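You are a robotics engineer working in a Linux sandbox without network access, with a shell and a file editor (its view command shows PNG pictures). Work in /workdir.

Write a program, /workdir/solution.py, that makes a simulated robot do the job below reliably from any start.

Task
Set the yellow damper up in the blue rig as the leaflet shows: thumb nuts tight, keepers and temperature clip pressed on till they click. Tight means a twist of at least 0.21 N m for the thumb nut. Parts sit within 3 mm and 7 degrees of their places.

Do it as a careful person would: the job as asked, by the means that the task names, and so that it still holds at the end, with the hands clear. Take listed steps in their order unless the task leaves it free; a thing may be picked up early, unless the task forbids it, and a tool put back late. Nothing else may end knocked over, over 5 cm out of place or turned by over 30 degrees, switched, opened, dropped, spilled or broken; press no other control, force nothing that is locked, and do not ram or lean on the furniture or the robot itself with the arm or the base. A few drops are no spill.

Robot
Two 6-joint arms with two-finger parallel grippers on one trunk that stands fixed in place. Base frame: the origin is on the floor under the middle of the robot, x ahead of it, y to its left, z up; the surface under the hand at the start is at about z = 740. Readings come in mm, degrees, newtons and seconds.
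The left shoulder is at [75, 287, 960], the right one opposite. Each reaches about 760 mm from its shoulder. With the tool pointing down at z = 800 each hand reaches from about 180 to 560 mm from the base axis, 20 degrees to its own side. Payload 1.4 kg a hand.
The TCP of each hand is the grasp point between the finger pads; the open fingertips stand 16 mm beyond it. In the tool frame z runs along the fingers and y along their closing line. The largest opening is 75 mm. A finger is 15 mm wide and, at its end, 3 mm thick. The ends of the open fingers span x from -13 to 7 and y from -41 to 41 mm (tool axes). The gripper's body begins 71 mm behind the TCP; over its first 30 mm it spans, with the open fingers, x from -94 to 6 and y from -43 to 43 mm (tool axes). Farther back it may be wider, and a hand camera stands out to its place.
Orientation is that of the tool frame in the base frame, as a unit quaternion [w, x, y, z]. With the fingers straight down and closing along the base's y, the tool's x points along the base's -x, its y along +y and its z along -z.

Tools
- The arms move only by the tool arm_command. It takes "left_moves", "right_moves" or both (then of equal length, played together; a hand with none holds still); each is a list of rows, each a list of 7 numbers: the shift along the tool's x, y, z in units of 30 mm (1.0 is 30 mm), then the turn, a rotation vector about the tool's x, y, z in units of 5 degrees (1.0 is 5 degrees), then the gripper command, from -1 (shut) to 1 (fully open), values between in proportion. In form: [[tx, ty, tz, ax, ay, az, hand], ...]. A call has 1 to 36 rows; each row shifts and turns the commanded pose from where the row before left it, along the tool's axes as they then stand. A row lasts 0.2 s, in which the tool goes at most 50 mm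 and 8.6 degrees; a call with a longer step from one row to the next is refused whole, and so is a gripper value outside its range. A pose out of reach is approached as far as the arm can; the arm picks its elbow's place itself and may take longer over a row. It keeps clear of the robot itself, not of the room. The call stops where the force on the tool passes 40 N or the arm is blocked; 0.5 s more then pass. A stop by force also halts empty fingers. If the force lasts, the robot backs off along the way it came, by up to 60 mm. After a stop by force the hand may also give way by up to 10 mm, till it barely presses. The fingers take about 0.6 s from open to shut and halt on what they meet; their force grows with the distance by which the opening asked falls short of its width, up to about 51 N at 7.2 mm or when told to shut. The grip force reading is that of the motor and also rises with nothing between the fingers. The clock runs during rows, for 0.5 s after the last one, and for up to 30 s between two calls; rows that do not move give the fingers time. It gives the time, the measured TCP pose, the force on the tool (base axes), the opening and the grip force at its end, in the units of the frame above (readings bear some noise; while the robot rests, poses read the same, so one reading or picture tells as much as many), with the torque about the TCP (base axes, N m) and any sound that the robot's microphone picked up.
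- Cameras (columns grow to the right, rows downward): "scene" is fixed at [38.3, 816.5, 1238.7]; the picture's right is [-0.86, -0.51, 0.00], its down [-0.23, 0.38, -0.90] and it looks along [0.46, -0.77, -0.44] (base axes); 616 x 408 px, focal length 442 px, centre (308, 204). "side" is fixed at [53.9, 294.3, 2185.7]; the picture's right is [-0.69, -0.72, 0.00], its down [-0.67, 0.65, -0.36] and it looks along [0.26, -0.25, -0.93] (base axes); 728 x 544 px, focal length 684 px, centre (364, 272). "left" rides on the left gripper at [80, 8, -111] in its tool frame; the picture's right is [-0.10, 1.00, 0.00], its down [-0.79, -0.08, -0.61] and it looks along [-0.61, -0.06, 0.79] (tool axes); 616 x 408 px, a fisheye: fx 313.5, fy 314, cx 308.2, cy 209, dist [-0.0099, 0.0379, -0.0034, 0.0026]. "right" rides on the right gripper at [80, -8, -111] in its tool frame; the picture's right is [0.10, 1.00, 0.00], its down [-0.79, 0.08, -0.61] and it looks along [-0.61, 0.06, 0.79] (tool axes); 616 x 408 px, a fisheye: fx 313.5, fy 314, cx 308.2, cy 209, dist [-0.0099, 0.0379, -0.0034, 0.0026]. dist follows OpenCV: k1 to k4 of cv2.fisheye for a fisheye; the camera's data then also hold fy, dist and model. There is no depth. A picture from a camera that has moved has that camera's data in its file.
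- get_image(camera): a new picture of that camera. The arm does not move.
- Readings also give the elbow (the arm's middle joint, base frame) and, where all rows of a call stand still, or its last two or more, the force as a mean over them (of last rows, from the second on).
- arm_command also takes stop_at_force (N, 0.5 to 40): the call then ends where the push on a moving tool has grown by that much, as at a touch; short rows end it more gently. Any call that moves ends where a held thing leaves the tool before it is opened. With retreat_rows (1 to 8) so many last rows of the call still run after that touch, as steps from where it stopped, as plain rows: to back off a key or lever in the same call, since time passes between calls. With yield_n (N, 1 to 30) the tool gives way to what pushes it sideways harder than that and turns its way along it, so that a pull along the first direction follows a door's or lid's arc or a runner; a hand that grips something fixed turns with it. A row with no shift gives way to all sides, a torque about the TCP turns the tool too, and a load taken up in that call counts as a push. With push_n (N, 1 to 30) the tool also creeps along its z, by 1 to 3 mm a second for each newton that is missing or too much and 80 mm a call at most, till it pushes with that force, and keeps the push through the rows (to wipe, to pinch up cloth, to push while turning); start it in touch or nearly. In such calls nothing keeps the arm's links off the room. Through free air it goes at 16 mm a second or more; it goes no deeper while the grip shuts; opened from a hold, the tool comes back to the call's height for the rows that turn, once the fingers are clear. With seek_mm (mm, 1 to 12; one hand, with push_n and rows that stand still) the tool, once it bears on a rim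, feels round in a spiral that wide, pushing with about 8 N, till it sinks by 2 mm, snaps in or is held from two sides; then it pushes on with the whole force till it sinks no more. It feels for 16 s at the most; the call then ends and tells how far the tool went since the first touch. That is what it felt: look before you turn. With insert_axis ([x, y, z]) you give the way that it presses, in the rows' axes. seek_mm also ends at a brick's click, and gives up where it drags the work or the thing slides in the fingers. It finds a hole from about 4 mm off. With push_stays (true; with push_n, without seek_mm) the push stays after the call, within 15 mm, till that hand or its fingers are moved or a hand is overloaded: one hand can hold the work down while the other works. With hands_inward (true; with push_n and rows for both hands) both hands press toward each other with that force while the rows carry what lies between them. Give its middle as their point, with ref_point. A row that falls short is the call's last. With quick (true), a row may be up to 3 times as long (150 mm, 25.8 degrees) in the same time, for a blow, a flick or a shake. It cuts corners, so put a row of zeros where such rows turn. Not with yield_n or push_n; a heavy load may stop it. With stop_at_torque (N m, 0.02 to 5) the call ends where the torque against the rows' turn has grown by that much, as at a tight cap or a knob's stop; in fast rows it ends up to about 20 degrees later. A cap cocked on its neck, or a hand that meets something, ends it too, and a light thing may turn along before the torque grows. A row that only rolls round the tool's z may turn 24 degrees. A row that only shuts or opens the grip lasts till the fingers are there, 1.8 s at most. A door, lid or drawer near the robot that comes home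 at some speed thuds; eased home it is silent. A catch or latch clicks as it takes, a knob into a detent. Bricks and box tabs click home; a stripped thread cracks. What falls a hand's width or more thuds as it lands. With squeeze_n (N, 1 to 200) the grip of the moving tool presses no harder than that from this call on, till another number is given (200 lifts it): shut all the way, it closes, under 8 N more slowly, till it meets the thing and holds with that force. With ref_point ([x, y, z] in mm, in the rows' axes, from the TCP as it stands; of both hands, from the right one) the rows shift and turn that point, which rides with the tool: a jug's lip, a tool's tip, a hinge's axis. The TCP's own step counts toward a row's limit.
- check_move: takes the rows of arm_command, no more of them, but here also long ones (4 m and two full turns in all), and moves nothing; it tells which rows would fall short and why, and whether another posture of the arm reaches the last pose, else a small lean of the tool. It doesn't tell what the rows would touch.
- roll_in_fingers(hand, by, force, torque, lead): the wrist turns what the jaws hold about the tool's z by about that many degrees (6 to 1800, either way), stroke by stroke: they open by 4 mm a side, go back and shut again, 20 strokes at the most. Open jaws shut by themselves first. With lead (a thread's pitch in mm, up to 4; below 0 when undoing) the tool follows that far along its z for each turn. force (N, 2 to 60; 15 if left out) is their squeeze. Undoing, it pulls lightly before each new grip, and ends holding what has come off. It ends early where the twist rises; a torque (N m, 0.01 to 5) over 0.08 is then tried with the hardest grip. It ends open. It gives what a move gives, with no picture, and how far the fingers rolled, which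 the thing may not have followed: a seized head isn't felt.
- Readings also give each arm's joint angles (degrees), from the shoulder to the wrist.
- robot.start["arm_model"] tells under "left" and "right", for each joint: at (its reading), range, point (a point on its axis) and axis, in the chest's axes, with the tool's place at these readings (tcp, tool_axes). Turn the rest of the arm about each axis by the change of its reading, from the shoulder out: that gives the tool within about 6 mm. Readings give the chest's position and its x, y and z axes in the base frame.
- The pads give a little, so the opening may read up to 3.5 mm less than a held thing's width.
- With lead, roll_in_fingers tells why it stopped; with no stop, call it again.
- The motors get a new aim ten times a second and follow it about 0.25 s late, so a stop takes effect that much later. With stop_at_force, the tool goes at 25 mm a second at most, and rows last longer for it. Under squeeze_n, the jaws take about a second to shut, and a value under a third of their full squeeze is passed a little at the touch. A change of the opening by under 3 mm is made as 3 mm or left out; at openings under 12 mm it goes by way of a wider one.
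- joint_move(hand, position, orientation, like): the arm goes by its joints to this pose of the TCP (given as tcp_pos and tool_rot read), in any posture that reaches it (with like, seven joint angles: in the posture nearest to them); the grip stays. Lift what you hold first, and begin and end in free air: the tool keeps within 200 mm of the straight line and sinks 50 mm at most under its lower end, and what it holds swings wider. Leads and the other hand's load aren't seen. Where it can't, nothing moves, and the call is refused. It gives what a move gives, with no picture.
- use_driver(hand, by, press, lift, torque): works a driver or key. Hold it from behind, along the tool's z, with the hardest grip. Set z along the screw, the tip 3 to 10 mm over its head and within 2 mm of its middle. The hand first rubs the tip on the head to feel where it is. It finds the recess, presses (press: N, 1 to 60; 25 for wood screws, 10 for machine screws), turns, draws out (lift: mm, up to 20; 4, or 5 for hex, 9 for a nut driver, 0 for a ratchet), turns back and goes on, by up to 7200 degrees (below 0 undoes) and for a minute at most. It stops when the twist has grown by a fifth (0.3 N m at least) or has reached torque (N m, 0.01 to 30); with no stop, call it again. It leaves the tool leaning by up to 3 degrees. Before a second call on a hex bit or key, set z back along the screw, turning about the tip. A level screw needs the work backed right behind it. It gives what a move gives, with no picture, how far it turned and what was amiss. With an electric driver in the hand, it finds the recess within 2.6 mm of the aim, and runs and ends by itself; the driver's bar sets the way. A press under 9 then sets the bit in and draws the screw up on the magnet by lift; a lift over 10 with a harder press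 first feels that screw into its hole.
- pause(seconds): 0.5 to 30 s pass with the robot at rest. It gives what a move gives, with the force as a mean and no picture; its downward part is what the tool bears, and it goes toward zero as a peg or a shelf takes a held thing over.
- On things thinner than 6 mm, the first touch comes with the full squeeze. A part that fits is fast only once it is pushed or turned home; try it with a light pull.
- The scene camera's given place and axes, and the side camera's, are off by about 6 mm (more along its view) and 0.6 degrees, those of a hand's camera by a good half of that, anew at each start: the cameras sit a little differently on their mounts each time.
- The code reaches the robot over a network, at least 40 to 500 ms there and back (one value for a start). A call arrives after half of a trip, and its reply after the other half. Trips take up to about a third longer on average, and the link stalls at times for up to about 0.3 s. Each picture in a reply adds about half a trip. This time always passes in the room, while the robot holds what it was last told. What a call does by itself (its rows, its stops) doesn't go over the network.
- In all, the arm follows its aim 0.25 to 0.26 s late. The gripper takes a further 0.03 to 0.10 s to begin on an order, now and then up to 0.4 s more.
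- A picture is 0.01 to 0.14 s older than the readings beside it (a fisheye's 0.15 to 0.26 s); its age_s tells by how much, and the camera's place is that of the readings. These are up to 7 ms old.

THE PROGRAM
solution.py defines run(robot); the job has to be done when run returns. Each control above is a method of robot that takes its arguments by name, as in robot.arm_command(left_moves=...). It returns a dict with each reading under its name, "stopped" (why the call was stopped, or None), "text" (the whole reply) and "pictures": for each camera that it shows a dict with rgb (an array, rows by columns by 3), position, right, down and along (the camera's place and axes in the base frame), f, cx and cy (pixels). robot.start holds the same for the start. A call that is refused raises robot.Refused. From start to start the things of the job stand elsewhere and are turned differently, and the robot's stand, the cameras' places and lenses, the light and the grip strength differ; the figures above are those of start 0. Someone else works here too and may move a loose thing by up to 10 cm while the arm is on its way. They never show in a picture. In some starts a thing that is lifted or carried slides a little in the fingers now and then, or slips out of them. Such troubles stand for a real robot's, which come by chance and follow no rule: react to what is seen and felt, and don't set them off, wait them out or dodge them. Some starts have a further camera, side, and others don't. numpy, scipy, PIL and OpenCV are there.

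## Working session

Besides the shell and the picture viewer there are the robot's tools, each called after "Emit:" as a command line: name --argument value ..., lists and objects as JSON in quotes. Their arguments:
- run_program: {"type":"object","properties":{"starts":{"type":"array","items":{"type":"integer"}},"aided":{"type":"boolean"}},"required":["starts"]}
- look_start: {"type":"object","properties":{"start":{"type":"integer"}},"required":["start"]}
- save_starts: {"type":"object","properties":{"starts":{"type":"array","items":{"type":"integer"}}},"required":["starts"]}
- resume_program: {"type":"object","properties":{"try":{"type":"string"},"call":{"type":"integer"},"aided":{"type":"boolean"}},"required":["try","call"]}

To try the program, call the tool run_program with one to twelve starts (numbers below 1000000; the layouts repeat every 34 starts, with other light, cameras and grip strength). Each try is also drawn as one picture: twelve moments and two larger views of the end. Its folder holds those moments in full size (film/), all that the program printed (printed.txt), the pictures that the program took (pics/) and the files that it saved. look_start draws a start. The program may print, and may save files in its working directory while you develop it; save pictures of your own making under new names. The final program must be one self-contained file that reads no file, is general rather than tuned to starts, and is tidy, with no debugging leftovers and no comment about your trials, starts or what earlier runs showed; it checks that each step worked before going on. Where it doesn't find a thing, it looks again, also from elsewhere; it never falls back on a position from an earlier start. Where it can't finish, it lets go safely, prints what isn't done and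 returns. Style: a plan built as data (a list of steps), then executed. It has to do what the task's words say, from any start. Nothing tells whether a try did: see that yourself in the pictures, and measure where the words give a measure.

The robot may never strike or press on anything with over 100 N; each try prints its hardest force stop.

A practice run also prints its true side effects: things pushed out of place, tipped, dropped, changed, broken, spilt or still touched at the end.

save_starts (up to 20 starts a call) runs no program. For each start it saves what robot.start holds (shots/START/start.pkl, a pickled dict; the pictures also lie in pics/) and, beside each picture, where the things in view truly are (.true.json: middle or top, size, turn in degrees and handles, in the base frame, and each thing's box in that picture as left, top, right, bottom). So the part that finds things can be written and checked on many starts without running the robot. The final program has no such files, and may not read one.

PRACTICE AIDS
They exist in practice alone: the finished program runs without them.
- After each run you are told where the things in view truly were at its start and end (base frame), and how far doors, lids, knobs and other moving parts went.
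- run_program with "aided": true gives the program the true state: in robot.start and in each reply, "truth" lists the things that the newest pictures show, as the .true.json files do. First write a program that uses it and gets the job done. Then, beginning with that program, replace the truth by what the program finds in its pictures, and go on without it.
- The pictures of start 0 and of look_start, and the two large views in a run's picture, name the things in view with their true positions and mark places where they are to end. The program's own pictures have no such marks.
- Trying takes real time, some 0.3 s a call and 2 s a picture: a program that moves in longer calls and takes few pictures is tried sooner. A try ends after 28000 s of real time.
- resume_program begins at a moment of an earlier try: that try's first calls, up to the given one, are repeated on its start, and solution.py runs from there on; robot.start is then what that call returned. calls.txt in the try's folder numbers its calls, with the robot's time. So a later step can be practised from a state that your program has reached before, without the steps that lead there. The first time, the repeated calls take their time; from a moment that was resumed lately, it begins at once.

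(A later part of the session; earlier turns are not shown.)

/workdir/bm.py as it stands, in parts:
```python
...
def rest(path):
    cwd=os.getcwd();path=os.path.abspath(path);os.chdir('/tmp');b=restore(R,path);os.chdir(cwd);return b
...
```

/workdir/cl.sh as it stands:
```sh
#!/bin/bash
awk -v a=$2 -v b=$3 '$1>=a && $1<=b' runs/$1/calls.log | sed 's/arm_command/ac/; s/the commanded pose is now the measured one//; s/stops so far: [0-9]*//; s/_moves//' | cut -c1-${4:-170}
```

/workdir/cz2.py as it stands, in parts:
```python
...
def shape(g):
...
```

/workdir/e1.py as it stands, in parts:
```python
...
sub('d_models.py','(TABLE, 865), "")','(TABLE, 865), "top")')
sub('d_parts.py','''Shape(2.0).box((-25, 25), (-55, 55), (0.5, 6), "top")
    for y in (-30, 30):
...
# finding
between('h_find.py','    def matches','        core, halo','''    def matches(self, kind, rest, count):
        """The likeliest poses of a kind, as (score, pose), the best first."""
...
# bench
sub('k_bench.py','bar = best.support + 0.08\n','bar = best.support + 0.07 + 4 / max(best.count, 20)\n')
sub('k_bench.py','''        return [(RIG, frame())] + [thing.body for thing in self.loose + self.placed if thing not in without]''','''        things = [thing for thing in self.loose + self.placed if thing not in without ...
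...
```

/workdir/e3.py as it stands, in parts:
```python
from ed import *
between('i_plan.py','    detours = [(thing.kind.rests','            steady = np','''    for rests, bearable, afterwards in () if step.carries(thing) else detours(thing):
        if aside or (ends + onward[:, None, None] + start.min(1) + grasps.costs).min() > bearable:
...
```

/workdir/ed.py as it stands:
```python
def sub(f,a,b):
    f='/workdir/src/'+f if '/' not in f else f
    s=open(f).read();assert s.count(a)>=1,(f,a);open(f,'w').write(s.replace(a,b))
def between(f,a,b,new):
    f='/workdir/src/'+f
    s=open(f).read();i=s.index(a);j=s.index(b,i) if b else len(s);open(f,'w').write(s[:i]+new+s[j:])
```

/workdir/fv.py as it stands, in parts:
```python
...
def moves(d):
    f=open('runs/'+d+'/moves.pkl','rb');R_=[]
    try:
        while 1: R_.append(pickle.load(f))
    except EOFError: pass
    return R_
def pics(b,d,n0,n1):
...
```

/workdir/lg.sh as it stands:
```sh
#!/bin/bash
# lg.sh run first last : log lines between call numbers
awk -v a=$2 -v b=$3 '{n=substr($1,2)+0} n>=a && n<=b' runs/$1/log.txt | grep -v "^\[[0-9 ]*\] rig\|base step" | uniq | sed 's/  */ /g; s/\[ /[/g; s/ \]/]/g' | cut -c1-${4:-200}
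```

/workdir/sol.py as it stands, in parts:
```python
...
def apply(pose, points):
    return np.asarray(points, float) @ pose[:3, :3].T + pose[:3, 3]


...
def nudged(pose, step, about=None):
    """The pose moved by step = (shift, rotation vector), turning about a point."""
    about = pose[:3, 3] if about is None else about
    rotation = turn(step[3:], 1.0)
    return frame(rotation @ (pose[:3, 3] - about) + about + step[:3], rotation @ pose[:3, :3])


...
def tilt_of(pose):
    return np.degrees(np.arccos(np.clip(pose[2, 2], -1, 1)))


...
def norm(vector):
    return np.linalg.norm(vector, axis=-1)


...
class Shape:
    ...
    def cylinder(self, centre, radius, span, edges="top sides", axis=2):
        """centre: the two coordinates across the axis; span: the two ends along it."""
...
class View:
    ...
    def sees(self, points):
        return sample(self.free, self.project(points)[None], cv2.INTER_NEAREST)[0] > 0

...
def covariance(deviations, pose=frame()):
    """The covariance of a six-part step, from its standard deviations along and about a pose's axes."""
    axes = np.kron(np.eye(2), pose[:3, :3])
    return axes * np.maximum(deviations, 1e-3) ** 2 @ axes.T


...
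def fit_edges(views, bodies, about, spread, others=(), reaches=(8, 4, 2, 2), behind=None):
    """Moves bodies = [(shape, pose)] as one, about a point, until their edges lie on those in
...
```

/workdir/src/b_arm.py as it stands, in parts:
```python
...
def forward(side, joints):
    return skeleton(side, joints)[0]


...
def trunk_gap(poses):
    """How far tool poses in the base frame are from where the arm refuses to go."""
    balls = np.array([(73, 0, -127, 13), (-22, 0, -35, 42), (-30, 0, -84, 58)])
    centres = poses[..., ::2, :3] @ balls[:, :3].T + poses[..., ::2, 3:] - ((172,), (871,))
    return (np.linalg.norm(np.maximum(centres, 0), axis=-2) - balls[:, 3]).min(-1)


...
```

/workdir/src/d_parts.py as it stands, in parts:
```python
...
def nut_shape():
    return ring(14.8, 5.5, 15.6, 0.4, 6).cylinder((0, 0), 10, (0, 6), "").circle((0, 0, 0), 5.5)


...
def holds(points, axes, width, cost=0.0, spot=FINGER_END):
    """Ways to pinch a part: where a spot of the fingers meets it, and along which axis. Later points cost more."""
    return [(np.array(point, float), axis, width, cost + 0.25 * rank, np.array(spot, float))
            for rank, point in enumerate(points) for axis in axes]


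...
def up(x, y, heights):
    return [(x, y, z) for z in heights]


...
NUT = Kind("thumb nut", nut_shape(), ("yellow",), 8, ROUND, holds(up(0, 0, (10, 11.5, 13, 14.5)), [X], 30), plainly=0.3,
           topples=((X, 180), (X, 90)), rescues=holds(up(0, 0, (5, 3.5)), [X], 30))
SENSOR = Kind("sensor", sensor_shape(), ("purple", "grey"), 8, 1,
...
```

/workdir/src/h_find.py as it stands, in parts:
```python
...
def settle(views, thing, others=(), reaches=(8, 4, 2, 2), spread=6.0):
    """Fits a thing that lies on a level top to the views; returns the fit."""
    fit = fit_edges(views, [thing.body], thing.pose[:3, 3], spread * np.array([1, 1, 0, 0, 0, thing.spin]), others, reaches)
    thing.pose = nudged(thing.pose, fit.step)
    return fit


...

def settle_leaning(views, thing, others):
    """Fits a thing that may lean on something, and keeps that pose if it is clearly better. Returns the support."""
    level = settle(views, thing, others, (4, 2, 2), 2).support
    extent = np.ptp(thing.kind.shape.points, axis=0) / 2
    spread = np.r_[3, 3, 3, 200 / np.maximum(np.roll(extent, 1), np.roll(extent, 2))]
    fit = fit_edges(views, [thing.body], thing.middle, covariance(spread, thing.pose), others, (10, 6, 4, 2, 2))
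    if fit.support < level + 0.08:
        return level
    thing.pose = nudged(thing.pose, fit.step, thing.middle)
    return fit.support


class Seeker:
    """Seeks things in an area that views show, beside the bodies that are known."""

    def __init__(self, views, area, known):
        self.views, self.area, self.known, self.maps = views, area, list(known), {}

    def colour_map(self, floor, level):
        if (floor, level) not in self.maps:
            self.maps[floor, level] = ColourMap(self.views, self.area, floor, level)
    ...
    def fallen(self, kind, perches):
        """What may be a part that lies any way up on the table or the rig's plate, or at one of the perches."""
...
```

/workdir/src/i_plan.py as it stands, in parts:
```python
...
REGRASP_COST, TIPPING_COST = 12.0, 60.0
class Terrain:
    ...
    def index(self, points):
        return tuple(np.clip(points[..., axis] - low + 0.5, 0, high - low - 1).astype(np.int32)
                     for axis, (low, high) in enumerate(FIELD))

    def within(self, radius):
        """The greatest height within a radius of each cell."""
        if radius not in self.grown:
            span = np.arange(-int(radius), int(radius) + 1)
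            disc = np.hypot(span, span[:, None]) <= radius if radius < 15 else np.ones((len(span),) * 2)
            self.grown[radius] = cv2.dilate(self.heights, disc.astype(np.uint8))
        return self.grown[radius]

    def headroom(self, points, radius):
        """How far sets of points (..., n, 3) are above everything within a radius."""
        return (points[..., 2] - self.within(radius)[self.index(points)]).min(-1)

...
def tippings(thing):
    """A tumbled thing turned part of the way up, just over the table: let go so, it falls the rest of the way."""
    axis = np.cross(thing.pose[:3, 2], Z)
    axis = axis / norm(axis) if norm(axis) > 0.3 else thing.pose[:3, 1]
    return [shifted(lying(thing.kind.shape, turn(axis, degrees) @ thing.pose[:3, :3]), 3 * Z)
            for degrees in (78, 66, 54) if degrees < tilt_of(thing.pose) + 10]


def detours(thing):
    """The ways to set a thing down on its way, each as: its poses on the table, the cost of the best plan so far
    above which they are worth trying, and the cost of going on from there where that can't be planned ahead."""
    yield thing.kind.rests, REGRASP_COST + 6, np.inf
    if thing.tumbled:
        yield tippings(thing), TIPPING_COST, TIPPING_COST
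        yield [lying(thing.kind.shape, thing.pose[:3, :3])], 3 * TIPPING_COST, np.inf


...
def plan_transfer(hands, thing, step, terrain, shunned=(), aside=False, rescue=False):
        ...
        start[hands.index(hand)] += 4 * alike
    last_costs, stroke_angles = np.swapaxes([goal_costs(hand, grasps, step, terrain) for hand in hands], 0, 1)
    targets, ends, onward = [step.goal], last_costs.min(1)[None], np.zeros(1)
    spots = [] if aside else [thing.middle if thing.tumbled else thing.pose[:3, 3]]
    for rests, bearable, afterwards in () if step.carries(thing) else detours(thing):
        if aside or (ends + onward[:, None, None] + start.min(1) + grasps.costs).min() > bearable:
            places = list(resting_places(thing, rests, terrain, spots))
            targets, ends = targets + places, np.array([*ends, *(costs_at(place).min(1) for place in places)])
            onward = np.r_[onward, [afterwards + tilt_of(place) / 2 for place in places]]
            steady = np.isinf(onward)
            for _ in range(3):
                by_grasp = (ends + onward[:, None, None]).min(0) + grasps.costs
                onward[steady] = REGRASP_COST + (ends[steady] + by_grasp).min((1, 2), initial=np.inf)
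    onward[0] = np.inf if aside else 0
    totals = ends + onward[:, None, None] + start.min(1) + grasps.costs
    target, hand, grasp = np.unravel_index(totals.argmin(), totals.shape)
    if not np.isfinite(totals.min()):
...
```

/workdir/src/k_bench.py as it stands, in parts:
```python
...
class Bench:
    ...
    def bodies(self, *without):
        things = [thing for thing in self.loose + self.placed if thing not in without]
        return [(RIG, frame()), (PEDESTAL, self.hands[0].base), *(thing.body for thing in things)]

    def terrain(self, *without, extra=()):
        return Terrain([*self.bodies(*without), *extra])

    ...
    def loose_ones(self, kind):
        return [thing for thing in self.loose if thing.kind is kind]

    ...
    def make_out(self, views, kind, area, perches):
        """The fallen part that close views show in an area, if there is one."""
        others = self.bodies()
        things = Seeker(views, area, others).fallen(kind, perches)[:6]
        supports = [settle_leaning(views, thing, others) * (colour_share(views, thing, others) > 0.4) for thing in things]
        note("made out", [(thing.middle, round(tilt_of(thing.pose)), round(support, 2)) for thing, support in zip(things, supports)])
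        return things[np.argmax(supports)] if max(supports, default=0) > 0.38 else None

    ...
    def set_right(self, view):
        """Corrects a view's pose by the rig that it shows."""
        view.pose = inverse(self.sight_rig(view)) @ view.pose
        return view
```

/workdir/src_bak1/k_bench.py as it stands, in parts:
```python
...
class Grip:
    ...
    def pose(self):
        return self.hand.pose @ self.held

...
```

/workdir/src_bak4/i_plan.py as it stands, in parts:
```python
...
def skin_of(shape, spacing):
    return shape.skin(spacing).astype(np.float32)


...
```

View /workdir/v/a.png

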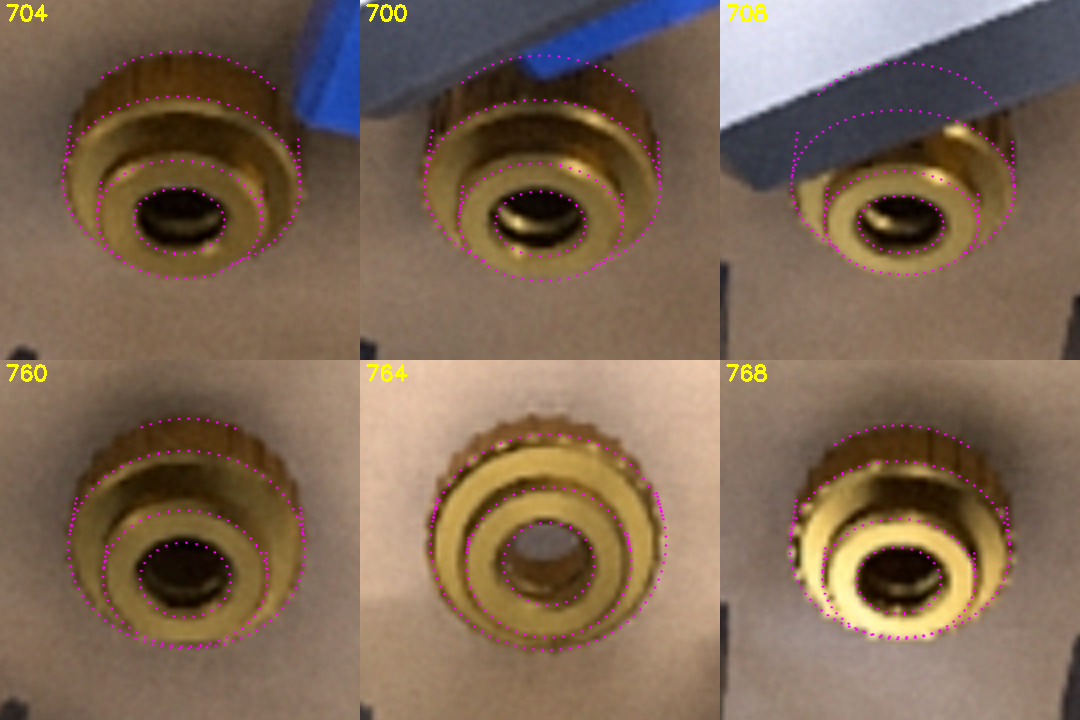

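```bash
cd /workdir && python - <<'E'
from ed import *
sub('d_parts.py','.cylinder((0, 0), 10, (0, 6), "").circle','.cylinder((0, 0), 10, (0, 6), "foot sides").circle')
sub('d_parts.py','topples=((X, 180), (X, 90)), rescues=holds(up(0, 0, (5, 3.5))','topples=((X, 180), (X, 90), (X, 51)), rescues=holds(up(0, 0, (5, 3.5))')
between('h_find.py','def settle_leaning','class Seeker','''def settle_leaning(views, thing, others, terrain):
    """Fits a thing that may lean on something, and keeps that pose if it is clearly better and neither sinks in
    nor floats. Returns the support."""
    level = settle(views, thing, others, (4, 2, 2), 2).support
    extent = np.ptp(thing.kind.shape.points, axis=0) / 2
    spread = np.r_[3, 3, 3, 200 / np.maximum(np.roll(extent, 1), np.roll(extent, 2))]
    fit = fit_edges(views, [thing.body], thing.middle, covariance(spread, thing.pose), others, (10, 6, 4, 2, 2))
    leaning = nudged(thing.pose, fit.step, thing.middle)
    skin = apply(leaning, skin_of(thing.kind.shape, 2.0))
    if fit.support < level + 0.08 or terrain.headroom(skin, 2) > 2 or (skin[:, 2] < terrain.within(0)[terrain.index(skin)] - 2).mean() > 0.05:
        return level
    thing.pose = leaning
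    return fit.support


''')
sub('k_bench.py','''        others = self.bodies()
        things = Seeker(views, area, others).fallen(kind, perches)[:6]
        supports = [settle_leaning(views, thing, others) *''','''        others, terrain = self.bodies(), self.terrain()
        things = Seeker(views, area, others).fallen(kind, perches)[:6]
        supports = [settle_leaning(views, thing, others, terrain) *''')
sub('i_plan.py','for degrees in (78, 66, 54) if','for degrees in (90, 78, 66, 54) if')
sub('i_plan.py','afterwards + tilt_of(place) / 2 for','afterwards + tilt_of(place) for')
sub('i_plan.py','3 * TIPPING_COST, np.inf','4 * TIPPING_COST, np.inf')
E
./build.sh; cat > t_n2.py <<'E'
from fv import *
def pr(*a):
    if a[0] in('made out',): print('  ',*a)
sol.note=pr
b=rest('runs/046_start81/c10.pkl');b.loose.remove(b.loose_ones(NUT)[0])
for n0,n1,P in ((700,716,(74.4,-252.3)),(760,772,(-136.5,-156.2))):
    V=[v for v in pics(b,'046_start81',n0,n1) if v.sees(np.array([[*P,8.]]))[0]];V.sort(key=lambda v:norm(v.pose[:3,3]-(*P,8)));V=[b.set_right(v) for v in V[:3]]
    x=b.make_out(V,NUT,np.array(P)[:,None]+np.array([-30,30])*NUT.shape.reach/15,[]);print(x and (x.middle,tilt_of(x.pose)))
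E
python t_n2.py; python t_f2.py; python t_flip.py 50 9 5 12
```

```text
   made out [(array([  73.46, -252.36,    7.54]), 180, np.float64(0.4))]
(array([  73.46, -252.36,    7.54]), np.float64(179.99999758516347))
   made out [(array([-136.2 , -155.73,    7.54]), 180, np.float64(0.5)), (array([-137.3 , -155.83,    7.96]), 0, np.float64(0.3)), (array([-134.48, -154.81,   12.78]), 51, np.float64(0.27)), (array([-136.8 , -158.52,   12.78]), 51, np.float64(0.27)), (array([-139.35, -155.22,   12.78]), 51, np.float64(0.26)), (array([-134.97, -155.03,   12.78]), 51, np.float64(0.26))]
(array([-136.2 , -155.73,    7.54]), np.float64(179.99999573113178))
045_start39 [-79.  335.2   9. ] 7 [(array([-79., 336.,  10.]), 0), (array([-79., 336.,  10.]), 0), (array([-79., 336.,  10.]), 0)] 5s
   made out [(array([-79.54, 335.81,  10.04]), 0, np.float64(0.5)), (array([-79.54, 335.81,  10.04]), 0, np.float64(0.5)), (array([-79.55, 335.81,  10.04]), 0, np.float64(0.5))]
  -> (array([-79.54, 335.81,   9.5 ]), np.float64(2.9575586669421963e-06)) 2s
045_start45 [ 93.  188.2   1. ] 7 [(array([ 94., 189.,   2.]), 0)] 1s
   made out [(array([ 92.69, 188.71,   2.04]), 0, np.float64(0.6))]
  -> (array([ 92.69, 188.71,   1.5 ]), np.float64(8.537736462515939e-07)) 0s
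045_start62 [106.  -13.8  20. ] 28 [(array([106.,  -4.,  32.]), 141)] 4s
   made out [(array([105.36,  -4.63,  31.47]), 142, np.float64(0.59))]
  -> (array([105.69, -13.57,  20.01]), np.float64(142.02343661453403)) 2s
045_start43 [-109.   -55.8   18. ] 7 [(array([-109.,  -39.,   19.]), 30), (array([-109.,  -39.,   19.]), 30), (array([-108.,  -39.,   20.]), 0), (array([-107.,  -39.,   19.]), 30), (array([-108.,  -40.,   20.]), 0), (array([-110.,  -39.,   18.]), 90)] 8s
   made out [(array([-109.62,  -38.76,   19.48]), 30, np.float64(0.54)), (array([-107.82,  -38.8 ,   19.48]), 30, np.float64(0.44)), (array([-109.59,  -38.75,   19.14]), 30, np.float64(0.54)), (array([-109.59,  -38.75,   19.16]), 30, np.float64(0.54)), (array([-110.45,  -38.89,   18.  ]), 90, np.float64(0.4)), (array([-105.99,  -38.68,   18.  ]), 90, np.float64(0.31))]
  -> (array([-108.28,  -56.35,   18.  ]), np.float64(30.000002064006193)) 12s
(np.int64(0), 180) [-220.    0.] thumb nut  | r c165 p49 r0 at [0 0 4] -> tilt 90 (-162,-132) p-40 r0 falls 90 | r c15 p-30 r0 at [ 0  0 12] -> tilt 0 (0,147) p59 r0 17s
(np.int64(0), 180) [-160. -140.] thumb nut  | l c162 p50 r0 at [0 0 4] -> tilt 90 (-214,166) p-40 r0 falls 90 | l c26 p0 r15 at [0 0 5] -> tilt 90 (-161,211) p0 r-14 falls 50 | l c5 p-15 r0 at [ 0  0 11] -> tilt 0 (0,147) p35 r0 54s
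(np.int64(0), 90) [-228.    2.] thumb nut  | l c10 p-25 r0 at [ 0  0 12] -> tilt 0 (0,147) p65 r0 0s
(np.int64(0), 90) [-156. -147.] thumb nut  | r c16 p-25 r0 at [ 0  0 12] -> tilt 0 (0,147) p65 r0 1s
(np.int64(0), 51) [-223.   -6.] thumb nut  | l c7 p-20 r0 at [ 0  0 12] -> tilt 0 (0,147) p30 r0 0s
(np.int64(0), 51) [-154. -138.] thumb nut  | l c7 p0 r0 at [ 0  0 11] -> tilt 0 (0,147) p50 r0 1s
(np.int64(0), 180) [-220.    0.] bush  | r c161 p54 r0 at [0 0 6] -> tilt 90 (-211,-95) p-35 r0 falls 78 | l c97 p7 r-14 at [ 0  0 28] -> tilt 23 (-215,234) p-46 r0 falls 0 | l c5 p-4 r0 at [ 0  0 24] -> tilt 0 (0,147) p-4 r0 31s
(np.int64(0), 180) [-220. -160.] bush  | r c160 p-39 r0 at [0 0 2] -> tilt 90 (-211,-15) p47 r14 falls 78 | l c118 p7 r-14 at [ 0  0 28] -> tilt 23 (-215,234) p-46 r0 falls 0 | l c5 p-5 r0 at [ 0  0 24] -> tilt 0 (0,147) p-5 r0 29s
(np.int64(0), 78) [-237.    4.] bush  | l c7 p-22 r0 at [ 0  0 26] -> tilt 0 (0,147) p55 r0 0s
(np.int64(0), 78) [-211. -175.] bush  | l c98 p7 r-14 at [ 0  0 28] -> tilt 23 (-216,166) p-46 r0 falls 0 | l c5 p-10 r0 at [ 0  0 24] -> tilt 0 (0,147) p-10 r0 15s
(np.int64(0), 180) [-220.    0.] keeper  | r c163 p-35 r0 at [3 3 2] -> tilt 90 (-140,-8) p55 r0 falls 90 | l c76 p49 r0 at [ 0  5 12] -> tilt 0 (-219,79) p-40 r0 | l c11 p0 r0 at [ 0  0 12] -> tilt 0 (-66,92) p0 r0 61s
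(np.int64(0), 180) [-220.   80.] keeper  | l c162 p-35 r0 at [ 2 -4  2] -> tilt 90 (-142,-72) p55 r0 falls 90 | r c80 p45 r0 at [ 0  4 12] -> tilt 0 (-66,92) p-45 r0 56s
(np.int64(0), 90) [-228.    2.] keeper  | l c53 p-30 r0 at [ 0  4 12] -> tilt 0 (-66,92) p59 r0 2s
(np.int64(0), 90) [-216.   73.] keeper  | l c45 p-5 r0 at [0 4 2] -> tilt 90 (-135,87) p-5 r0 falls 0 | l c4 p14 r0 at [ 0  0 14] -> tilt 0 (-66,92) p14 r0 51s
```

```bash
cd /workdir && grep -n "SETBACK" runs/046_*/log.txt | cut -c1-170; cat src/f_hand.py
```

```text
runs/046_start74/log.txt:344:[968 1772] SETBACK it has slid too far in the fingers
runs/046_start74/log.txt:359:[1007 1827] SETBACK it has slid too far in the fingers
runs/046_start75/log.txt:235:[653 1344] SETBACK stopped in row 7 (right hand): the held thing left the tool; the commanded pose is now the measured one
runs/046_start75/log.txt:286:[697 1430] SETBACK no hand could take it
runs/046_start81/log.txt:156:[414 824] SETBACK it doesn't sit in its place
runs/046_start81/log.txt:253:[674 1368] SETBACK stopped in row 19 (right hand): the held thing left the tool; the commanded pose is now the measured one
runs/046_start81/log.txt:271:[738 1500] SETBACK it had to be tipped over
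runs/046_start81/log.txt:307:[838 1722] SETBACK it slipped out of the fingers
runs/046_start81/log.txt:323:[894 1848] SETBACK stopped in row 2 (right hand): the force on the tool passed its limit at 43 N (the readings are from after the stop); the 
runs/046_start81/log.txt:366:[1057 2282] SETBACK it doesn't get tight
runs/046_start81/log.txt:462:[1262 2653] SETBACK it wouldn't go on
runs/046_start81/log.txt:493:[1389 2961] SETBACK it slipped out of the fingers
runs/046_start81/log.txt:538:[1541 3330] SETBACK it slipped out of the fingers
runs/046_start81/log.txt:559:[1742 3677] SETBACK it is nowhere to be seen
runs/046_start81/log.txt:560:[1818 3823] SETBACK it is nowhere to be seen
runs/046_start81/log.txt:625:[1948 4080] SETBACK stopped in row 36 (left hand): the held thing left the tool; the commanded pose is now the measured one
runs/046_start81/log.txt:694:[2117 4396] SETBACK stopped in row 9 (right hand): the held thing left the tool; the commanded pose is now the measured one
runs/046_start82/log.txt:57:[216 432] SETBACK stopped in row 7 (right hand): the held thing left the tool; the commanded pose is now the measured one
runs/046_start94/log.txt:376:[945 1830] SETBACK stopped in row 6 (right hand): the held thing left the tool; the commanded pose is now the measured one
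runs/046_start95/log.txt:179:[478 905] SETBACK stopped in row 1 (left hand): the held thing left the tool; the commanded pose is now the measured one
runs/046_start95/log.txt:264:[767 1506] SETBACK stopped in row 6 (right hand): the held thing left the tool; the commanded pose is now the measured one
runs/046_start95/log.txt:376:[971 1882] SETBACK something is in the hand's way
runs/046_start95/log.txt:448:[1143 2179] SETBACK stopped in row 6 (right hand): the held thing left the tool; the commanded pose is now the measured one
runs/046_start98/log.txt:310:[862 1664] SETBACK it isn't where it was
runs/046_start99/log.txt:10:[94 192] SETBACK it isn't where it was
# ---------------------------------------------------------------- one hand

STIFFNESS = np.radians([80, 80, 80, 10, 10, 10])         # N m for a degree by which a joint trails its command
FRICTION = np.array([0.38, 0.5, 0.5, 0.7, 0.74, 0.64])   # how far each joint trails when it bears nothing
RUBBING = np.array([0, 0.08, 0.08, 0, 0, 0])             # and how much farther for each N m
PLAY = np.array([0.16, 0.07, 0.04, 0.07, 0.08, 0.07])    # how far each link trails its motor
JERK = np.array([[0.05, 0.2, 0.35, 0.12, 0.08, 0.08],    # how far each joint may miss a step onward
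                 [0.08, 0.3, 0.45, 0.22, 0.12, 0.12]])   # and a step back
SUBSETS = np.array(list(itertools.product((0, 1), repeat=6)))[1:]
SHOULDER = np.eye(6)[1]
MOST_ROWS = 36
MOST_LEAD = 9.0  # a joint that trails its command by more for long counts as blocked


class Setback(Exception):
    """A move didn't come off; the step may be tried again."""


class Hand:
    """An arm with its gripper and camera. Poses are true ones, as far as they are calibrated;
    joint angles are as the motors read them."""

    def __init__(self, robot, name):
        self.robot, self.name, self.side = robot, name, SIDES[name]
        self.base, self.offsets, self.sag = frame(), np.zeros(6), np.zeros(6)
        self.links, self.wood, self.heard = None, None, ""
        self.take_readings(robot.start)
        self.mount = inverse(forward(self.side, self.joints)) @ given_camera_pose(robot.start["pictures"][name])
        self.aim, self.aim_is_known, self.drag = self.joints, False, np.zeros(6)
        self.load, self.touching = np.zeros(6), False
        self.opening = FULL_OPENING

    def take_readings(self, reply):
        joints = np.delete(reply[self.name + "_joint angles"], 2)
        miss = reply[self.name + "_tcp_pos"] - forward(self.side, joints)[:3, 3]
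        self.joints = joints + np.linalg.pinv(jacobian(self.side, joints, np.zeros(3))[:3]) @ miss
        self.links = np.clip(self.joints if self.links is None else self.links, self.joints - PLAY, self.joints + PLAY)
        self.force = np.array(reply[self.name + "_ft_force"], float)
        self.torque = np.array(reply[self.name + "_wrist_torque"], float)
        self.width = reply[self.name + "_grip_width"]
        self.heard += str(reply.get("heard", ""))

    def pose_at(self, links):
        return self.base @ forward(self.side, links + self.offsets + self.sag * gravity_torques(self.side, links))

    def joints_for(self, poses):
        joints = backward(self.side, inverse(self.base) @ poses) - self.offsets
        return joints - self.sag * gravity_torques(self.side, joints)

    def within_reach(self, poses):
        """The poses, drawn toward the shoulder where the elbow would be too straight."""
        inward = (apply(self.base, shoulder(self.side)) - poses[..., :3, 3]) * (1, 1, 0)
        poses = poses.copy()
        for _ in range(50):
            poses[..., :3, 3] += inward / 300 * (self.joints_for(poses)[..., 2:3] < BENT)
        return poses

    @property
    def pose(self):
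        return self.pose_at(self.links)

    def friction(self, joints):
        return FRICTION + RUBBING * np.abs(gravity_torques(self.side, joints))

    def look(self):
        self.take_readings(self.robot.pause(seconds=0.5))
        view = View(self.robot.get_image(camera=self.name)["pictures"][self.name], self.pose @ self.mount)
        view.hand, view.links = self, self.links
        self.hide_fingers(view)
        return view

    def hide_fingers(self, view):
        view.free[4:-4, 4:-4] = 1
        for piece in finger_pieces(self.width):
            view.blank_out(apply(view.pose @ inverse(self.mount), piece), 2)

    def fix_aim(self, anew=False):
        """Gives an absolute command, so that the relative rows start from a known one."""
        if anew or not self.aim_is_known:
            pose = forward(self.side, self.aim)
            x, y, z, w = Rotation.from_matrix(pose[:3, :3]).as_quat()
            with contextlib.suppress(self.robot.Refused):
                reply = self.robot.joint_move(hand=self.name, position=pose[:3, 3].tolist(), orientation=[w, x, y, z],
                                              like=np.insert(self.aim, 2, 0).tolist())
                self.take_readings(reply)
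                self.aim_is_known = True
                if reply["stopped"]:
                    self.lose_aim()
                    raise Setback(reply["stopped"])

    def lose_aim(self):
        self.aim, self.aim_is_known, self.drag = self.joints, False, np.zeros(6)

    def command(self, aims, hold=0, may_stop=False, **options):
        """Plays commanded joint angles, one set a row. Returns why it stopped early, or None."""
        poses, rows = forward(self.side, np.vstack([self.aim, *aims] + [aims[-1]] * hold)), []
        for start, end in zip(poses, poses[1:]):
            step = difference(inverse(start) @ end, frame())
            count = int(max(norm(step[:3]) / 48, norm(step[3:]) / 8.3)) + 1
            for done in range(count):
                shift = turn(step[3:], -done / count) @ step[:3]
                rows.append(np.r_[shift / count / 30, step[3:] / count / 5, 2 * self.opening / FULL_OPENING - 1].tolist())
        for first in range(0, len(rows), MOST_ROWS):
            reply = self.robot.arm_command(**{self.name + "_moves": rows[first:first + MOST_ROWS]}, **options)
            self.take_readings(reply)
            if reply["stopped"]:
                self.lose_aim()
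                if may_stop:
                    return reply["stopped"]
                raise Setback(reply["stopped"])
        self.aim = aims[-1]
        return None

    def follow(self, path, hold=0, touching=False, lead=0, **options):
        """Moves through joint angles, one set a row, leading each joint by its friction and load.
        touching: the hand may end up bearing on something. lead: what it takes to press on that."""
        if not self.touching:
            self.load = np.clip(self.aim - self.joints - self.drag * self.friction(self.joints), -6, 6)
        self.touching, aims = touching, []
        for previous, joints in zip([self.joints, *path], path):
            self.drag = np.clip(self.drag + 8 * (joints - previous), -1, 1)
            aims.append(joints + self.load + self.drag * self.friction(joints))
        return self.command(np.clip(np.array(aims) + lead, LOWEST + 1, HIGHEST - 1), hold, **options)

    def leads_to_bear(self, path, weight, point):
        """How the leads have to change along a path for a weight (N) that hangs at a point of the tool."""
        leads = weight * leads_to_press(self.side, np.vstack([self.joints, path]) + self.offsets, point)
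        return leads[0] - leads[1:]

    def swing(self, joints, hold=0):
        """Goes to joint angles, all joints in step."""
        return self.follow(paced(self.side, [self.joints, joints]), hold)

    def slide(self, pose, stride=4.0, hold=0, **options):
        """Goes straight to a pose, stride mm a row."""
        start = self.pose
        step = difference(pose, start)
        count = int(max(norm(step[:3]), 2 * norm(step[3:])) / stride) + 1
        path = self.joints_for(np.array([nudged(start, step * done / count) for done in range(count + 1)]))
        return self.follow(path[1:] + self.joints - path[0], hold, **options)

    def wheel(self, tool, centre, first, last, stride=7.5, hold=1, **options):
        """Goes from one angle to another of a tool pose that turns about the upright through a centre."""
        angles = np.linspace(first, last, int(abs(last - first) / stride) + 2)[1:]
        path = self.joints_for(np.array([nudged(tool, np.r_[np.zeros(5), angle], centre) for angle in angles]))
        return self.follow(path, hold, **options)

    def set_grip(self, opening, hold=0, **options):
        self.opening = opening
        return self.command([self.aim], hold, **options)

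    def finest_step(self, miss, slopes):
        """The change of the joints that is likeliest to undo a miss."""
        chosen = slopes * SUBSETS[:, None]
        steps = np.linalg.solve(np.swapaxes(chosen, 1, 2) @ chosen + np.eye(6), (miss @ chosen)[..., None])[..., 0]
        jerks = np.where(steps * self.drag > 0, *JERK) * SUBSETS
        step = steps[np.argmin(norm(miss - steps @ slopes.T) ** 2 + jerks ** 2 @ (slopes ** 2).sum(0) / 2)]
        return np.where(np.abs(step) > 0.02, step, 0)

    def home_in(self, pose, point, tolerance, tries=10):
        """Creeps till a point of the tool is where it is at pose. tolerance: along and about the three axes."""
        weights, band, stuck = 1 / np.array(tolerance), 2 * (self.friction(self.joints) + PLAY), np.zeros(6)
        start, wander = self.aim - self.joints, max(9 - self.joints[2] / 5, 0)  # a straight elbow wanders
        for _ in range(tries):
            if np.any(np.abs(self.aim - self.joints - start) > band + 3.5 + wander):
                raise Setback("something is in the hand's way")
            miss = weights * difference(pose @ frame(point), self.pose @ frame(point))
            if np.abs(miss).max() < 1:
                return
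            step = self.finest_step(miss, weights[:, None] * jacobian(self.side, self.joints, point))
            way, before = np.sign(step), self.links
            take_up = band * np.where(way * self.drag > 0, 0.06 * stuck, 0.4 * (1 + np.abs(self.drag)))
            self.drag = np.where(way, way, self.drag)
            self.command(np.linspace(self.aim, self.aim + step + way * take_up, 4)[1:], 2)
            stuck = np.where(way, way * (self.links - before) < np.abs(step) / 4, stuck)

    def dip_line(self, point):
        """How a point of the tool moves for each mm that the shoulder lowers it, and the degrees that takes."""
        slope = self.base[:3, :3] @ jacobian(self.side, self.joints, point)[:3, 1]
        return slope / -slope[2], 1 / -slope[2]

    def dip(self, point, z):
        """Lowers a point of the tool toward the height z by the shoulder alone, since the elbow moves in
        jerks. It presses with a few newtons on what it meets. Returns the height reached."""
        def height():
            return apply(self.pose, point)[2]

        step = SHOULDER * self.dip_line(point)[1]
        self.follow(self.joints + np.linspace(0, height() - z, 5)[1:, None] * step, 2, touching=True)
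        if height() > z + 2:
            self.command([self.aim + min(height() - z, 6) * step], 2)
        return height()

    def push(self, joints, force, point):
        """At these joint angles, presses down for a second with a point of the tool."""
        lead = force * leads_to_press(self.side, joints + self.offsets, point)
        lasting = lead * min(1, MOST_LEAD / np.abs(lead).max())
        self.fix_aim()
        self.touching = True
        self.command(joints + np.array([lasting] * 3 + [lead] * 3 + [lasting, lead / force]), may_stop=True)

    def relax(self, hold=1):
        """Commands the joints to where they are, so that the hand neither bears nor presses."""
        self.fix_aim()
        self.load, self.drag, self.touching = np.zeros(6), np.zeros(6), True
        self.command(np.linspace(self.aim, self.joints, 3)[1:], hold)


def leads_to_press(side, joints, point):
    """By how much the command has to lead joint angles (..., 6) for each newton that a point presses down with."""
    poses, points, axes = skeleton(side, joints)
    tip = (poses[..., :3, :3] @ point[..., None])[..., 0] + poses[..., :3, 3]
    return -np.cross(axes, tip[..., None, :] - points)[..., 2] / 1000 / STIFFNESS


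def paced(side, corners, stride=28.0, twist=5.0):
    """Joint angles along a line of corners, evenly spaced for the tool, slower at both ends."""
    path = np.vstack([np.linspace(start, end, 4, endpoint=False) for start, end in zip(corners, corners[1:])] + [corners[-1]])
    poses = forward(side, path)
    steps = np.array([difference(*pair) for pair in zip(poses[1:], poses)])
    rows = np.r_[0, np.cumsum(np.maximum(norm(steps[:, :3]) / stride, norm(steps[:, 3:]) / twist) + 1e-9)]
    pace = np.r_[0.3, 0.7, np.ones(max(int(np.ceil(rows[-1])) - 1, 0)), 0.7, 0.3]
    return np.stack([np.interp(np.cumsum(pace) / pace.sum() * rows[-1], rows, joint) for joint in path.T], -1)
```

```bash
cd /workdir && ./lg.sh 046_start95 950 1000 220; ./cl.sh 046_start95 958 974 200; echo; ./lg.sh 046_start74 940 1050 220; ./lg.sh 046_start98 850 880;  ./lg.sh 046_start99 85 110
```

```text
[952 1845] over [2.12 0.5 3.41 -0.9 0.52 0.21] [-0.92 -0.39 -1.]
[956 1851] == temperature clip on the green band left 8.05 24.00 True 0.00 pitch 5.00 at [0. 0. 44.] [-222.38 -241.46 -0.]
[963 1868] pick look step [1. -1.49 0.12 0. 0. 1.09] sup 0.47 n 285 0.00
[971 1882] SETBACK something is in the hand's way
[993 1916] candidate temperature clip [-219.73 -244.87 24.7] 0.00 93.04 0.64 0.54
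[993 1916] candidate temperature clip [-219.65 -245.8 22.7] 90.00 -87.44 0.84 0.31
[993 1916] candidate temperature clip [-219.74 -245.06 22.7] 90.00 93.14 0.82 0.38
[993 1916] candidate temperature clip [-218.92 -260.88 22.7] 90.00 -88.21 0.52 0.29
[993 1916] candidate temperature clip [-219.81 -244.58 21.3] 180.00 -98.63 0.86 0.36
[993 1916] candidate temperature clip [-219.15 -255.88 21.3] 180.00 -93.58 0.53 0.29
[993 1916] candidate temperature clip [-220.34 -233.74 21.3] 180.00 -119.36 0.47 0.26
958 ac 1857.3 right [181.3, -558.7, 965.7] F[1.7, -2.3, 0.9] T[-0.01, -0.03, -0.04] w34.0 {'right': 22} 
959 joint_move 1858.2 left [177.3, 555.8, 965.0] F[0.3, 0.2, 0.1] T[0.03, 0.0, 0.02] w34.0 {} 
960 ac 1866.2 left [255.3, -143.7, 824.4] F[-2.6, 5.2, -0.4] T[0.0, -0.02, -0.02] w34.0 {'left': 36} 
961 ac 1867.4 left [234.8, -161.1, 820.2] F[-1.9, 6.0, -0.1] T[-0.02, -0.02, 0.01] w34.0 {'left': 3} 
962 pause 1868.5 right [180.3, -558.2, 965.6] F[1.9, -2.1, 1.0] T[-0.02, -0.04, -0.03] w34.0 {'seconds': 0.5} 
964 ac 1870.2 left [239.9, -153.2, 808.3] F[0.8, -1.6, 3.2] T[0.0, -0.02, 0.0] w34.0 {'left': 4} 
965 ac 1871.9 left [240.6, -159.2, 810.1] F[2.3, -5.1, 0.4] T[0.02, -0.02, 0.0] w34.0 {'left': 5} 
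966 ac 1873.5 left [241.4, -158.7, 809.9] F[-0.5, -1.3, 0.9] T[0.0, 0.05, 0.01] w34.0 {'left': 5} 
967 ac 1875.2 left [242.5, -160.6, 810.4] F[1.2, -4.3, 0.6] T[0.01, 0.05, -0.02] w34.0 {'left': 5} 
968 ac 1876.8 left [244.0, -168.9, 809.1] F[-3.9, 5.1, 3.0] T[0.0, 0.02, -0.03] w34.0 {'left': 5} 
969 ac 1878.4 left [242.6, -173.0, 806.6] F[-3.1, 4.8, 6.1] T[-0.13, 0.03, 0.03] w34.3 {'left': 5} 
970 ac 1880.1 left [242.4, -171.7, 805.9] F[-2.9, 2.8, 8.2] T[-0.21, 0.0, 0.03] w34.3 {'left': 5} 
971 ac 1881.7 left [242.4, -170.8, 805.8] F[-2.4, -0.2, 11.5] T[-0.26, 0.03, 0.03] w34.3 {'left': 5} 
972 ac 1882.9 left [241.5, -173.5, 808.9] F[-1.1, 1.0, 0.7] T[-0.03, 0.0, -0.02] w34.0 {'left': 3} 
973 ac 1884.1 left [241.6, -173.6, 809.1] F[-0.4, 1.1, 1.0] T[-0.03, -0.04, 0.02] w34.0 {'left': 3} 
974 ac 1886.0 left [242.3, -172.7, 834.5] F[0.2, 0.6, -2.4] T[-0.04, -0.03, 0.02] w34.0 {'left': 6} 

[942 1730] shut 44.60 45.40 [-0.16 -0.06 1.02 0.02 -0.31 0.16]
[947 1740] held step [0.16 -0.44 2.53 3.58 0.14 0.17] sup 0.51 n 201
[948 1741] over [2.58 -1.9 4.23 0.35 -0.05 -0.47] [-0.66 0.27 -1.]
[953 1749] == temperature clip on the green band left 11.37 20.00 True 0.00 pitch 20.00 at [0. 0. 38.] [-178.42 192. -0.]
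[957 1757] pick look step [-0.23 0.17 0.07 0. -0. -0.51] sup 0.50 n 225 0.00
[960 1762] shut 19.10 20.00 [0.38 0.46 -0.23 0.12 0.15 0.14]
[965 1769] held step [0.32 0.09 0.99 -0.11 0.76 0.02] sup 0.47 n 168
[968 1772] held step [-4.98 0.49 4. 1.25 5.64 -0.8] sup 0.51 n 168
[968 1772] SETBACK it has slid too far in the fingers
[974 1782] held step [2.94 -1.91 0.19 -5.33 -6.49 0.97] sup 0.62 n 168
[980 1792] over [1.36 -1.79 4.28 -0.3 0.08 -0.28] [-0.46 0.23 -1.]
[985 1799] == temperature clip on the green band left 11.27 20.00 True 0.00 pitch 20.00 at [0. 0. 38.] [-158.57 -1.5 0.]
[989 1804] pick look step [0.15 -0.61 0.4 0. 0. 0.56] sup 0.52 n 272 0.00
[992 1809] shut 19.10 20.00 [1.44 0.25 0.05 0.09 -0.08 0.21]
[997 1816] held step [0.15 0.15 0.82 -0.05 0.73 0.03] sup 0.46 n 171
[1000 1819] held step [0.31 0.13 0.83 -0.18 0.13 0.12] sup 0.43 n 170
[1002 1822] over [0.79 -0.34 4.11 -0.13 0.07 -0.12] [-0.27 0.05 -1.]
[1004 1825] dipped 9.24 [-2.09 -0.14 8.76 -0.02 1.41 0.17] [-4.8 1. -0.8]
[1007 1827] held step [-2.59 0.32 2.4 0.13 2.11 0.02] sup 0.59 n 171
[1007 1827] SETBACK it has slid too far in the fingers
[1019 1849] after step [-0.42 0.44 1.28 0.09 -0.04 0.18] sup 0.51 n 585 [0.51, 0.51, 0.29, 0.28, 0.19, 0.21, 0.23]
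[1019 1849] there 0.51 0.10 0.74
[1019 1849] again temperature clip [(array([-1.36, 88.15, 79.98]), 0)] []
[1019 1849] == temperature clip on the green band left 16.24 20.00 True 0.00 pitch 20.05 at [0. 0. 38.] [-1.34 88.19 55.28]
[1023 1857] pick look step [-0.07 0.61 0.1 0. -0. -0.65] sup 0.42 n 220 0.16
[1026 1862] shut 19.10 20.00 [1.54 0.71 -0.54 0.18 -0.3 0.03]
[1031 1867] held step [0.2 0.28 0.61 0.2 0.58 -0.16] sup 0.49 n 170
[1048 1894] over [0.82 -0.1 3.22 -0.32 -0.5 -0.11] [-0.31 0.05 -1.]
[1050 1898] down [1.11 -1.4 1.73 -0.52 -0.36 0.2] [-6.2 0.9 4.4]
[856 1649] pick look step [-0. -0. -0. 0. -0. 0.] sup 0.00 n 89 0.00
[862 1664] pick look step [-0. 0. -0. -0. -0. 0.] sup 0.00 n 52 0.00
[862 1664] SETBACK it isn't where it was
[878 1684] candidate keeper [82.16 310.6 5.36] 0.00 0.00 0.87 0.67
[878 1684] missing []
[878 1684] again keeper [(array([-122.16, -362.27, 5.36]), 0), (array([82.16, 310.6 , 5.36]), 0)] []
[878 1684] == keeper on the left stud left 4.81 16 True 0.00 pitch 15.00 at [0. 0. 14.] [82.16 310.6 -0.]
[88 183] pick look step [-0.43 -0.21 -0.25 -0. -0. 0.47] sup 0.04 n 379 0.00
[94 192] pick look step [-0.71 -0.02 -0.27 -0. -0. 0.79] sup 0.04 n 382 0.00
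[94 192] SETBACK it isn't where it was
[110 215] candidate load cell [105.17 89.43 12.84] 0.00 9.26 0.78 0.42
[110 215] missing []
[110 215] again load cell [(array([105.17, 89.43, 12.84]), 0)] []
[110 215] == load cell on its pad left 5.35 9.60 True 0.00 pitch 20.00 at [0. 0. 36.] [110.27 58.15 -0.]
```

```bash
cd /workdir && cat src/b_arm.py; python - <<'E'
from fv import *
M=moves('046_start95')
for m in M:
    if 960<=m['n']<=973: print(m['n'],m['hand'],'aim',m['aims'][-1],'q',m['q1'],'lead',m['aims'][-1]-m['q1'], forward(1,m['aims'][-1])[:3,3], trunk_gap(forward(1,m['aims'][-1])))
E
```

```text
# ---------------------------------------------------------------- arm kinematics

SIDES = {"left": 1.0, "right": -1.0}
LOWEST = np.array([-148.0, -88.0, 13.8, -88.0, 2.0, -118.0])
HIGHEST = np.array([173.0, 118.0, 175.0, 88.0, 178.0, 118.0])
BENT = 32.0  # the elbow angle below which the arm is hard to steer
UPPER_ARM, FOREARM, FOREARM_BEND, WRIST_LINK = 264.0, np.hypot(245, 60), np.arctan2(60, 245), 74.0
WRIST_IN_TOOL = np.array([-44.0, 0.0, -166.3])


def dot(first, second):
    return (first * second).sum(-1, keepdims=True)


def shoulder(side):
    return np.array([60.0, 300.0 * side, 960.0])


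def skeleton(side, joints):
    """For joint angles (..., 6): the tool's poses, a point on each joint's axis, and those axes."""
    q1, q2, q3, q4, q5, q6 = np.moveaxis(np.radians(joints)[..., None], -2, 0)
    out = X * np.cos(q1) - side * Y * np.sin(q1)
    across = np.cross(Z, out)

    def raised(angle):
        return out * np.sin(angle) + Z * np.cos(angle)

    base = shoulder(side) + 20 * out
    elbow = base + UPPER_ARM * raised(q2)
    cuff = elbow + FOREARM * raised(q2 + q3 - FOREARM_BEND)
    link, back = raised(q2 + q3 + q4), raised(q2 + q3 + q4 + np.pi / 2)
    wrist = cuff + WRIST_LINK * link
    z = link * np.sin(q5) - side * across * np.cos(q5)
    x = back * np.cos(q6) - side * np.cross(z, back) * np.sin(q6)
    poses = np.zeros(x.shape[:-1] + (4, 4))
    poses[..., :3, :] = np.stack([x, np.cross(z, x), z, wrist - WRIST_IN_TOOL[0] * x - WRIST_IN_TOOL[2] * z], -1)
    poses[..., 3, 3] = 1
    return (poses, np.stack([base - 20 * out, base, elbow, cuff, wrist, wrist], -2),
            np.stack([0 * out - side * Z, across, across, across, -side * back, -side * z], -2))


def forward(side, joints):
    return skeleton(side, joints)[0]


def backward(side, poses):
    """Joint angles for tool poses (..., 4, 4). Out of reach, the elbow comes out overstretched."""
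    x, z = poses[..., :3, 0], poses[..., :3, 2]
    reach = poses[..., :3, 3] + WRIST_IN_TOOL[0] * x + WRIST_IN_TOOL[2] * z - shoulder(side)
    radius = norm(reach[..., :2])[..., None]
    out = reach * (1, 1, 0) / radius
    pitch = np.arctan2(dot(z, out), z[..., 2:]) % (2 * np.pi)
    q5 = np.arccos(np.clip(-side * dot(z, np.cross(Z, out)), -1, 1))
    far, high = radius - 20 - WRIST_LINK * np.sin(pitch), reach[..., 2:] - WRIST_LINK * np.cos(pitch)
    cosine = (far ** 2 + high ** 2 - UPPER_ARM ** 2 - FOREARM ** 2) / (2 * UPPER_ARM * FOREARM)
    bend = np.arccos(np.clip(cosine, -1, 1)) - np.maximum(cosine - 1, 0)
    q2 = np.arctan2(far, high) - np.arctan2(FOREARM * np.sin(bend), UPPER_ARM + FOREARM * np.cos(bend))
    q3 = bend + FOREARM_BEND
    back = out * np.cos(pitch) - Z * np.sin(pitch)
    q6 = -side * np.arctan2(dot(np.cross(back, x), z), dot(back, x))
    q1 = -side * np.arctan2(out[..., 1:2], out[..., :1])
    return np.degrees(np.concatenate([q1, q2, q3, pitch - q2 - q3, q5, q6], -1))


def slack(joints):
    """Degrees to the nearest joint limit, or to where the upper arm leans on the chest."""
    room = np.minimum(joints - LOWEST, HIGHEST - joints)
    room[..., 1] = np.minimum(room[..., 1], joints[..., 1] + 22)
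    room[..., 2] = np.minimum((joints[..., 2] - 18) / 2, HIGHEST[2] - joints[..., 2])
    return room.min(-1)


def trunk_gap(poses):
    """How far tool poses in the base frame are from where the arm refuses to go."""
    balls = np.array([(73, 0, -127, 13), (-22, 0, -35, 42), (-30, 0, -84, 58)])
    centres = poses[..., ::2, :3] @ balls[:, :3].T + poses[..., ::2, 3:] - ((172,), (871,))
    return (np.linalg.norm(np.maximum(centres, 0), axis=-2) - balls[:, 3]).min(-1)


def jacobian(side, joints, point):
    """How a point of the tool shifts (mm) and turns (degrees) for a degree of each joint."""
    pose, points, axes = skeleton(side, joints)
    return np.c_[np.radians(np.cross(axes, apply(pose, point) - points)), axes].T


def gravity_torques(side, joints):
    """About what each joint bears of the arm's own weight (N m)."""
    poses, points, axes = skeleton(side, joints)
    centres = [(points[..., j, :] + points[..., j + 1, :]) / 2 for j in (1, 2, 3)]
    centres += [points[..., 4, :] + along * poses[..., :3, 2] for along in (20, 80)]
    torques = np.zeros(np.shape(joints))
    for last, (mass, centre) in enumerate(zip((1.4, 1.0, 0.45, 0.4, 0.7), centres), 2):
        moments = np.cross(centre[..., None, :] - points, -9.81e-3 * mass * Z)
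        torques[..., :last] += dot(moments, axes)[..., :last, 0]
    return torques


def pointing(yaw=0.0, pitch=0.0):
    """Tool rotation: fingers down, then swung by pitch toward the heading yaw."""
    return turn(Z, yaw) @ turn(Y, -pitch) @ np.diag([-1.0, 1.0, -1.0])


def heading(side, position):
    """The direction from the shoulder to a place."""
    offset = np.asarray(position)[:2] - shoulder(side)[:2]
    return np.degrees(np.arctan2(offset[1], offset[0]))


961 left aim [65.59 64.45 44.04 71.85 93.15 65.07] q [65.53 63.6  43.58 72.17 92.69 64.51] lead [ 0.05  0.86  0.46 -0.32  0.46  0.57] [ 234.4  -158.49  810.93] 33.89902100354641
964 left aim [64.21 64.55 47.86 68.81 93.18 66.28] q [64.59 63.58 46.4  70.62 92.8  65.7 ] lead [-0.39  0.97  1.46 -1.8   0.38  0.59] [ 243.04 -150.07  793.65] 33.34908472678694
965 left aim [64.21 61.61 47.86 67.48 91.77 66.28] q [64.44 62.97 47.19 68.81 91.72 65.9 ] lead [-0.23 -1.37  0.67 -1.33  0.05  0.39] [ 245.23 -164.07  818.39] 46.15876542477616
966 left aim [64.21 61.61 47.86 67.07 93.45 65.09] q [64.45 62.93 47.29 68.66 91.99 65.31] lead [-0.24 -1.32  0.58 -1.6   1.46 -0.22] [ 250.4  -162.62  817.38] 48.616779967605396
967 left aim [64.21 61.61 47.86 66.68 93.69 66.3 ] q [64.46 62.67 47.62 67.94 92.08 65.4 ] lead [-0.25 -1.07  0.24 -1.26  1.61  0.91] [ 251.78 -164.72  817.27] 49.36616548743777
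968 left aim [64.66 66.29 45.76 65.95 94.33 66.53] q [64.72 63.89 45.5  67.71 92.19 66.2 ] lead [-0.06  2.39  0.25 -1.75  2.13  0.33] [ 249.97 -165.82  786.51] 23.007260091650323
969 left aim [64.66 67.76 45.76 68.04 94.6  65.09] q [64.98 64.39 45.13 66.95 91.9  65.69] lead [-0.33  3.37  0.63  1.09  2.69 -0.6 ] [ 244.92 -152.23  774.85] 12.917627179567035
970 left aim [64.43 68.93 45.76 69.88 95.   64.79] q [64.98 64.58 44.91 67.33 92.   65.49] lead [-0.55  4.35  0.84  2.55  2.99 -0.7 ] [ 242.75 -140.22  766.25] 5.1063363902692345
971 left aim [64.13 70.22 45.76 71.63 95.38 64.57] q [64.95 64.86 44.39 67.91 92.02 65.4 ] lead [-0.81  5.36  1.37  3.72  3.37 -0.83] [ 240.9  -127.98  757.31] -3.3474327095561875
972 left aim [64.95 64.86 44.39 67.91 92.02 65.4 ] q [65.02 64.68 44.08 67.89 91.59 65.6 ] lead [-0.07  0.18  0.31  0.02  0.42 -0.21] [ 242.4 -170.8  805.8] 40.02958059884119
973 left aim [64.95 64.86 44.39 67.91 92.02 65.4 ] q [65.02 64.66 44.07 67.89 91.59 65.6 ] lead [-0.07  0.2   0.32  0.03  0.42 -0.21] [ 242.4 -170.8  805.8] 40.02958059884119
```

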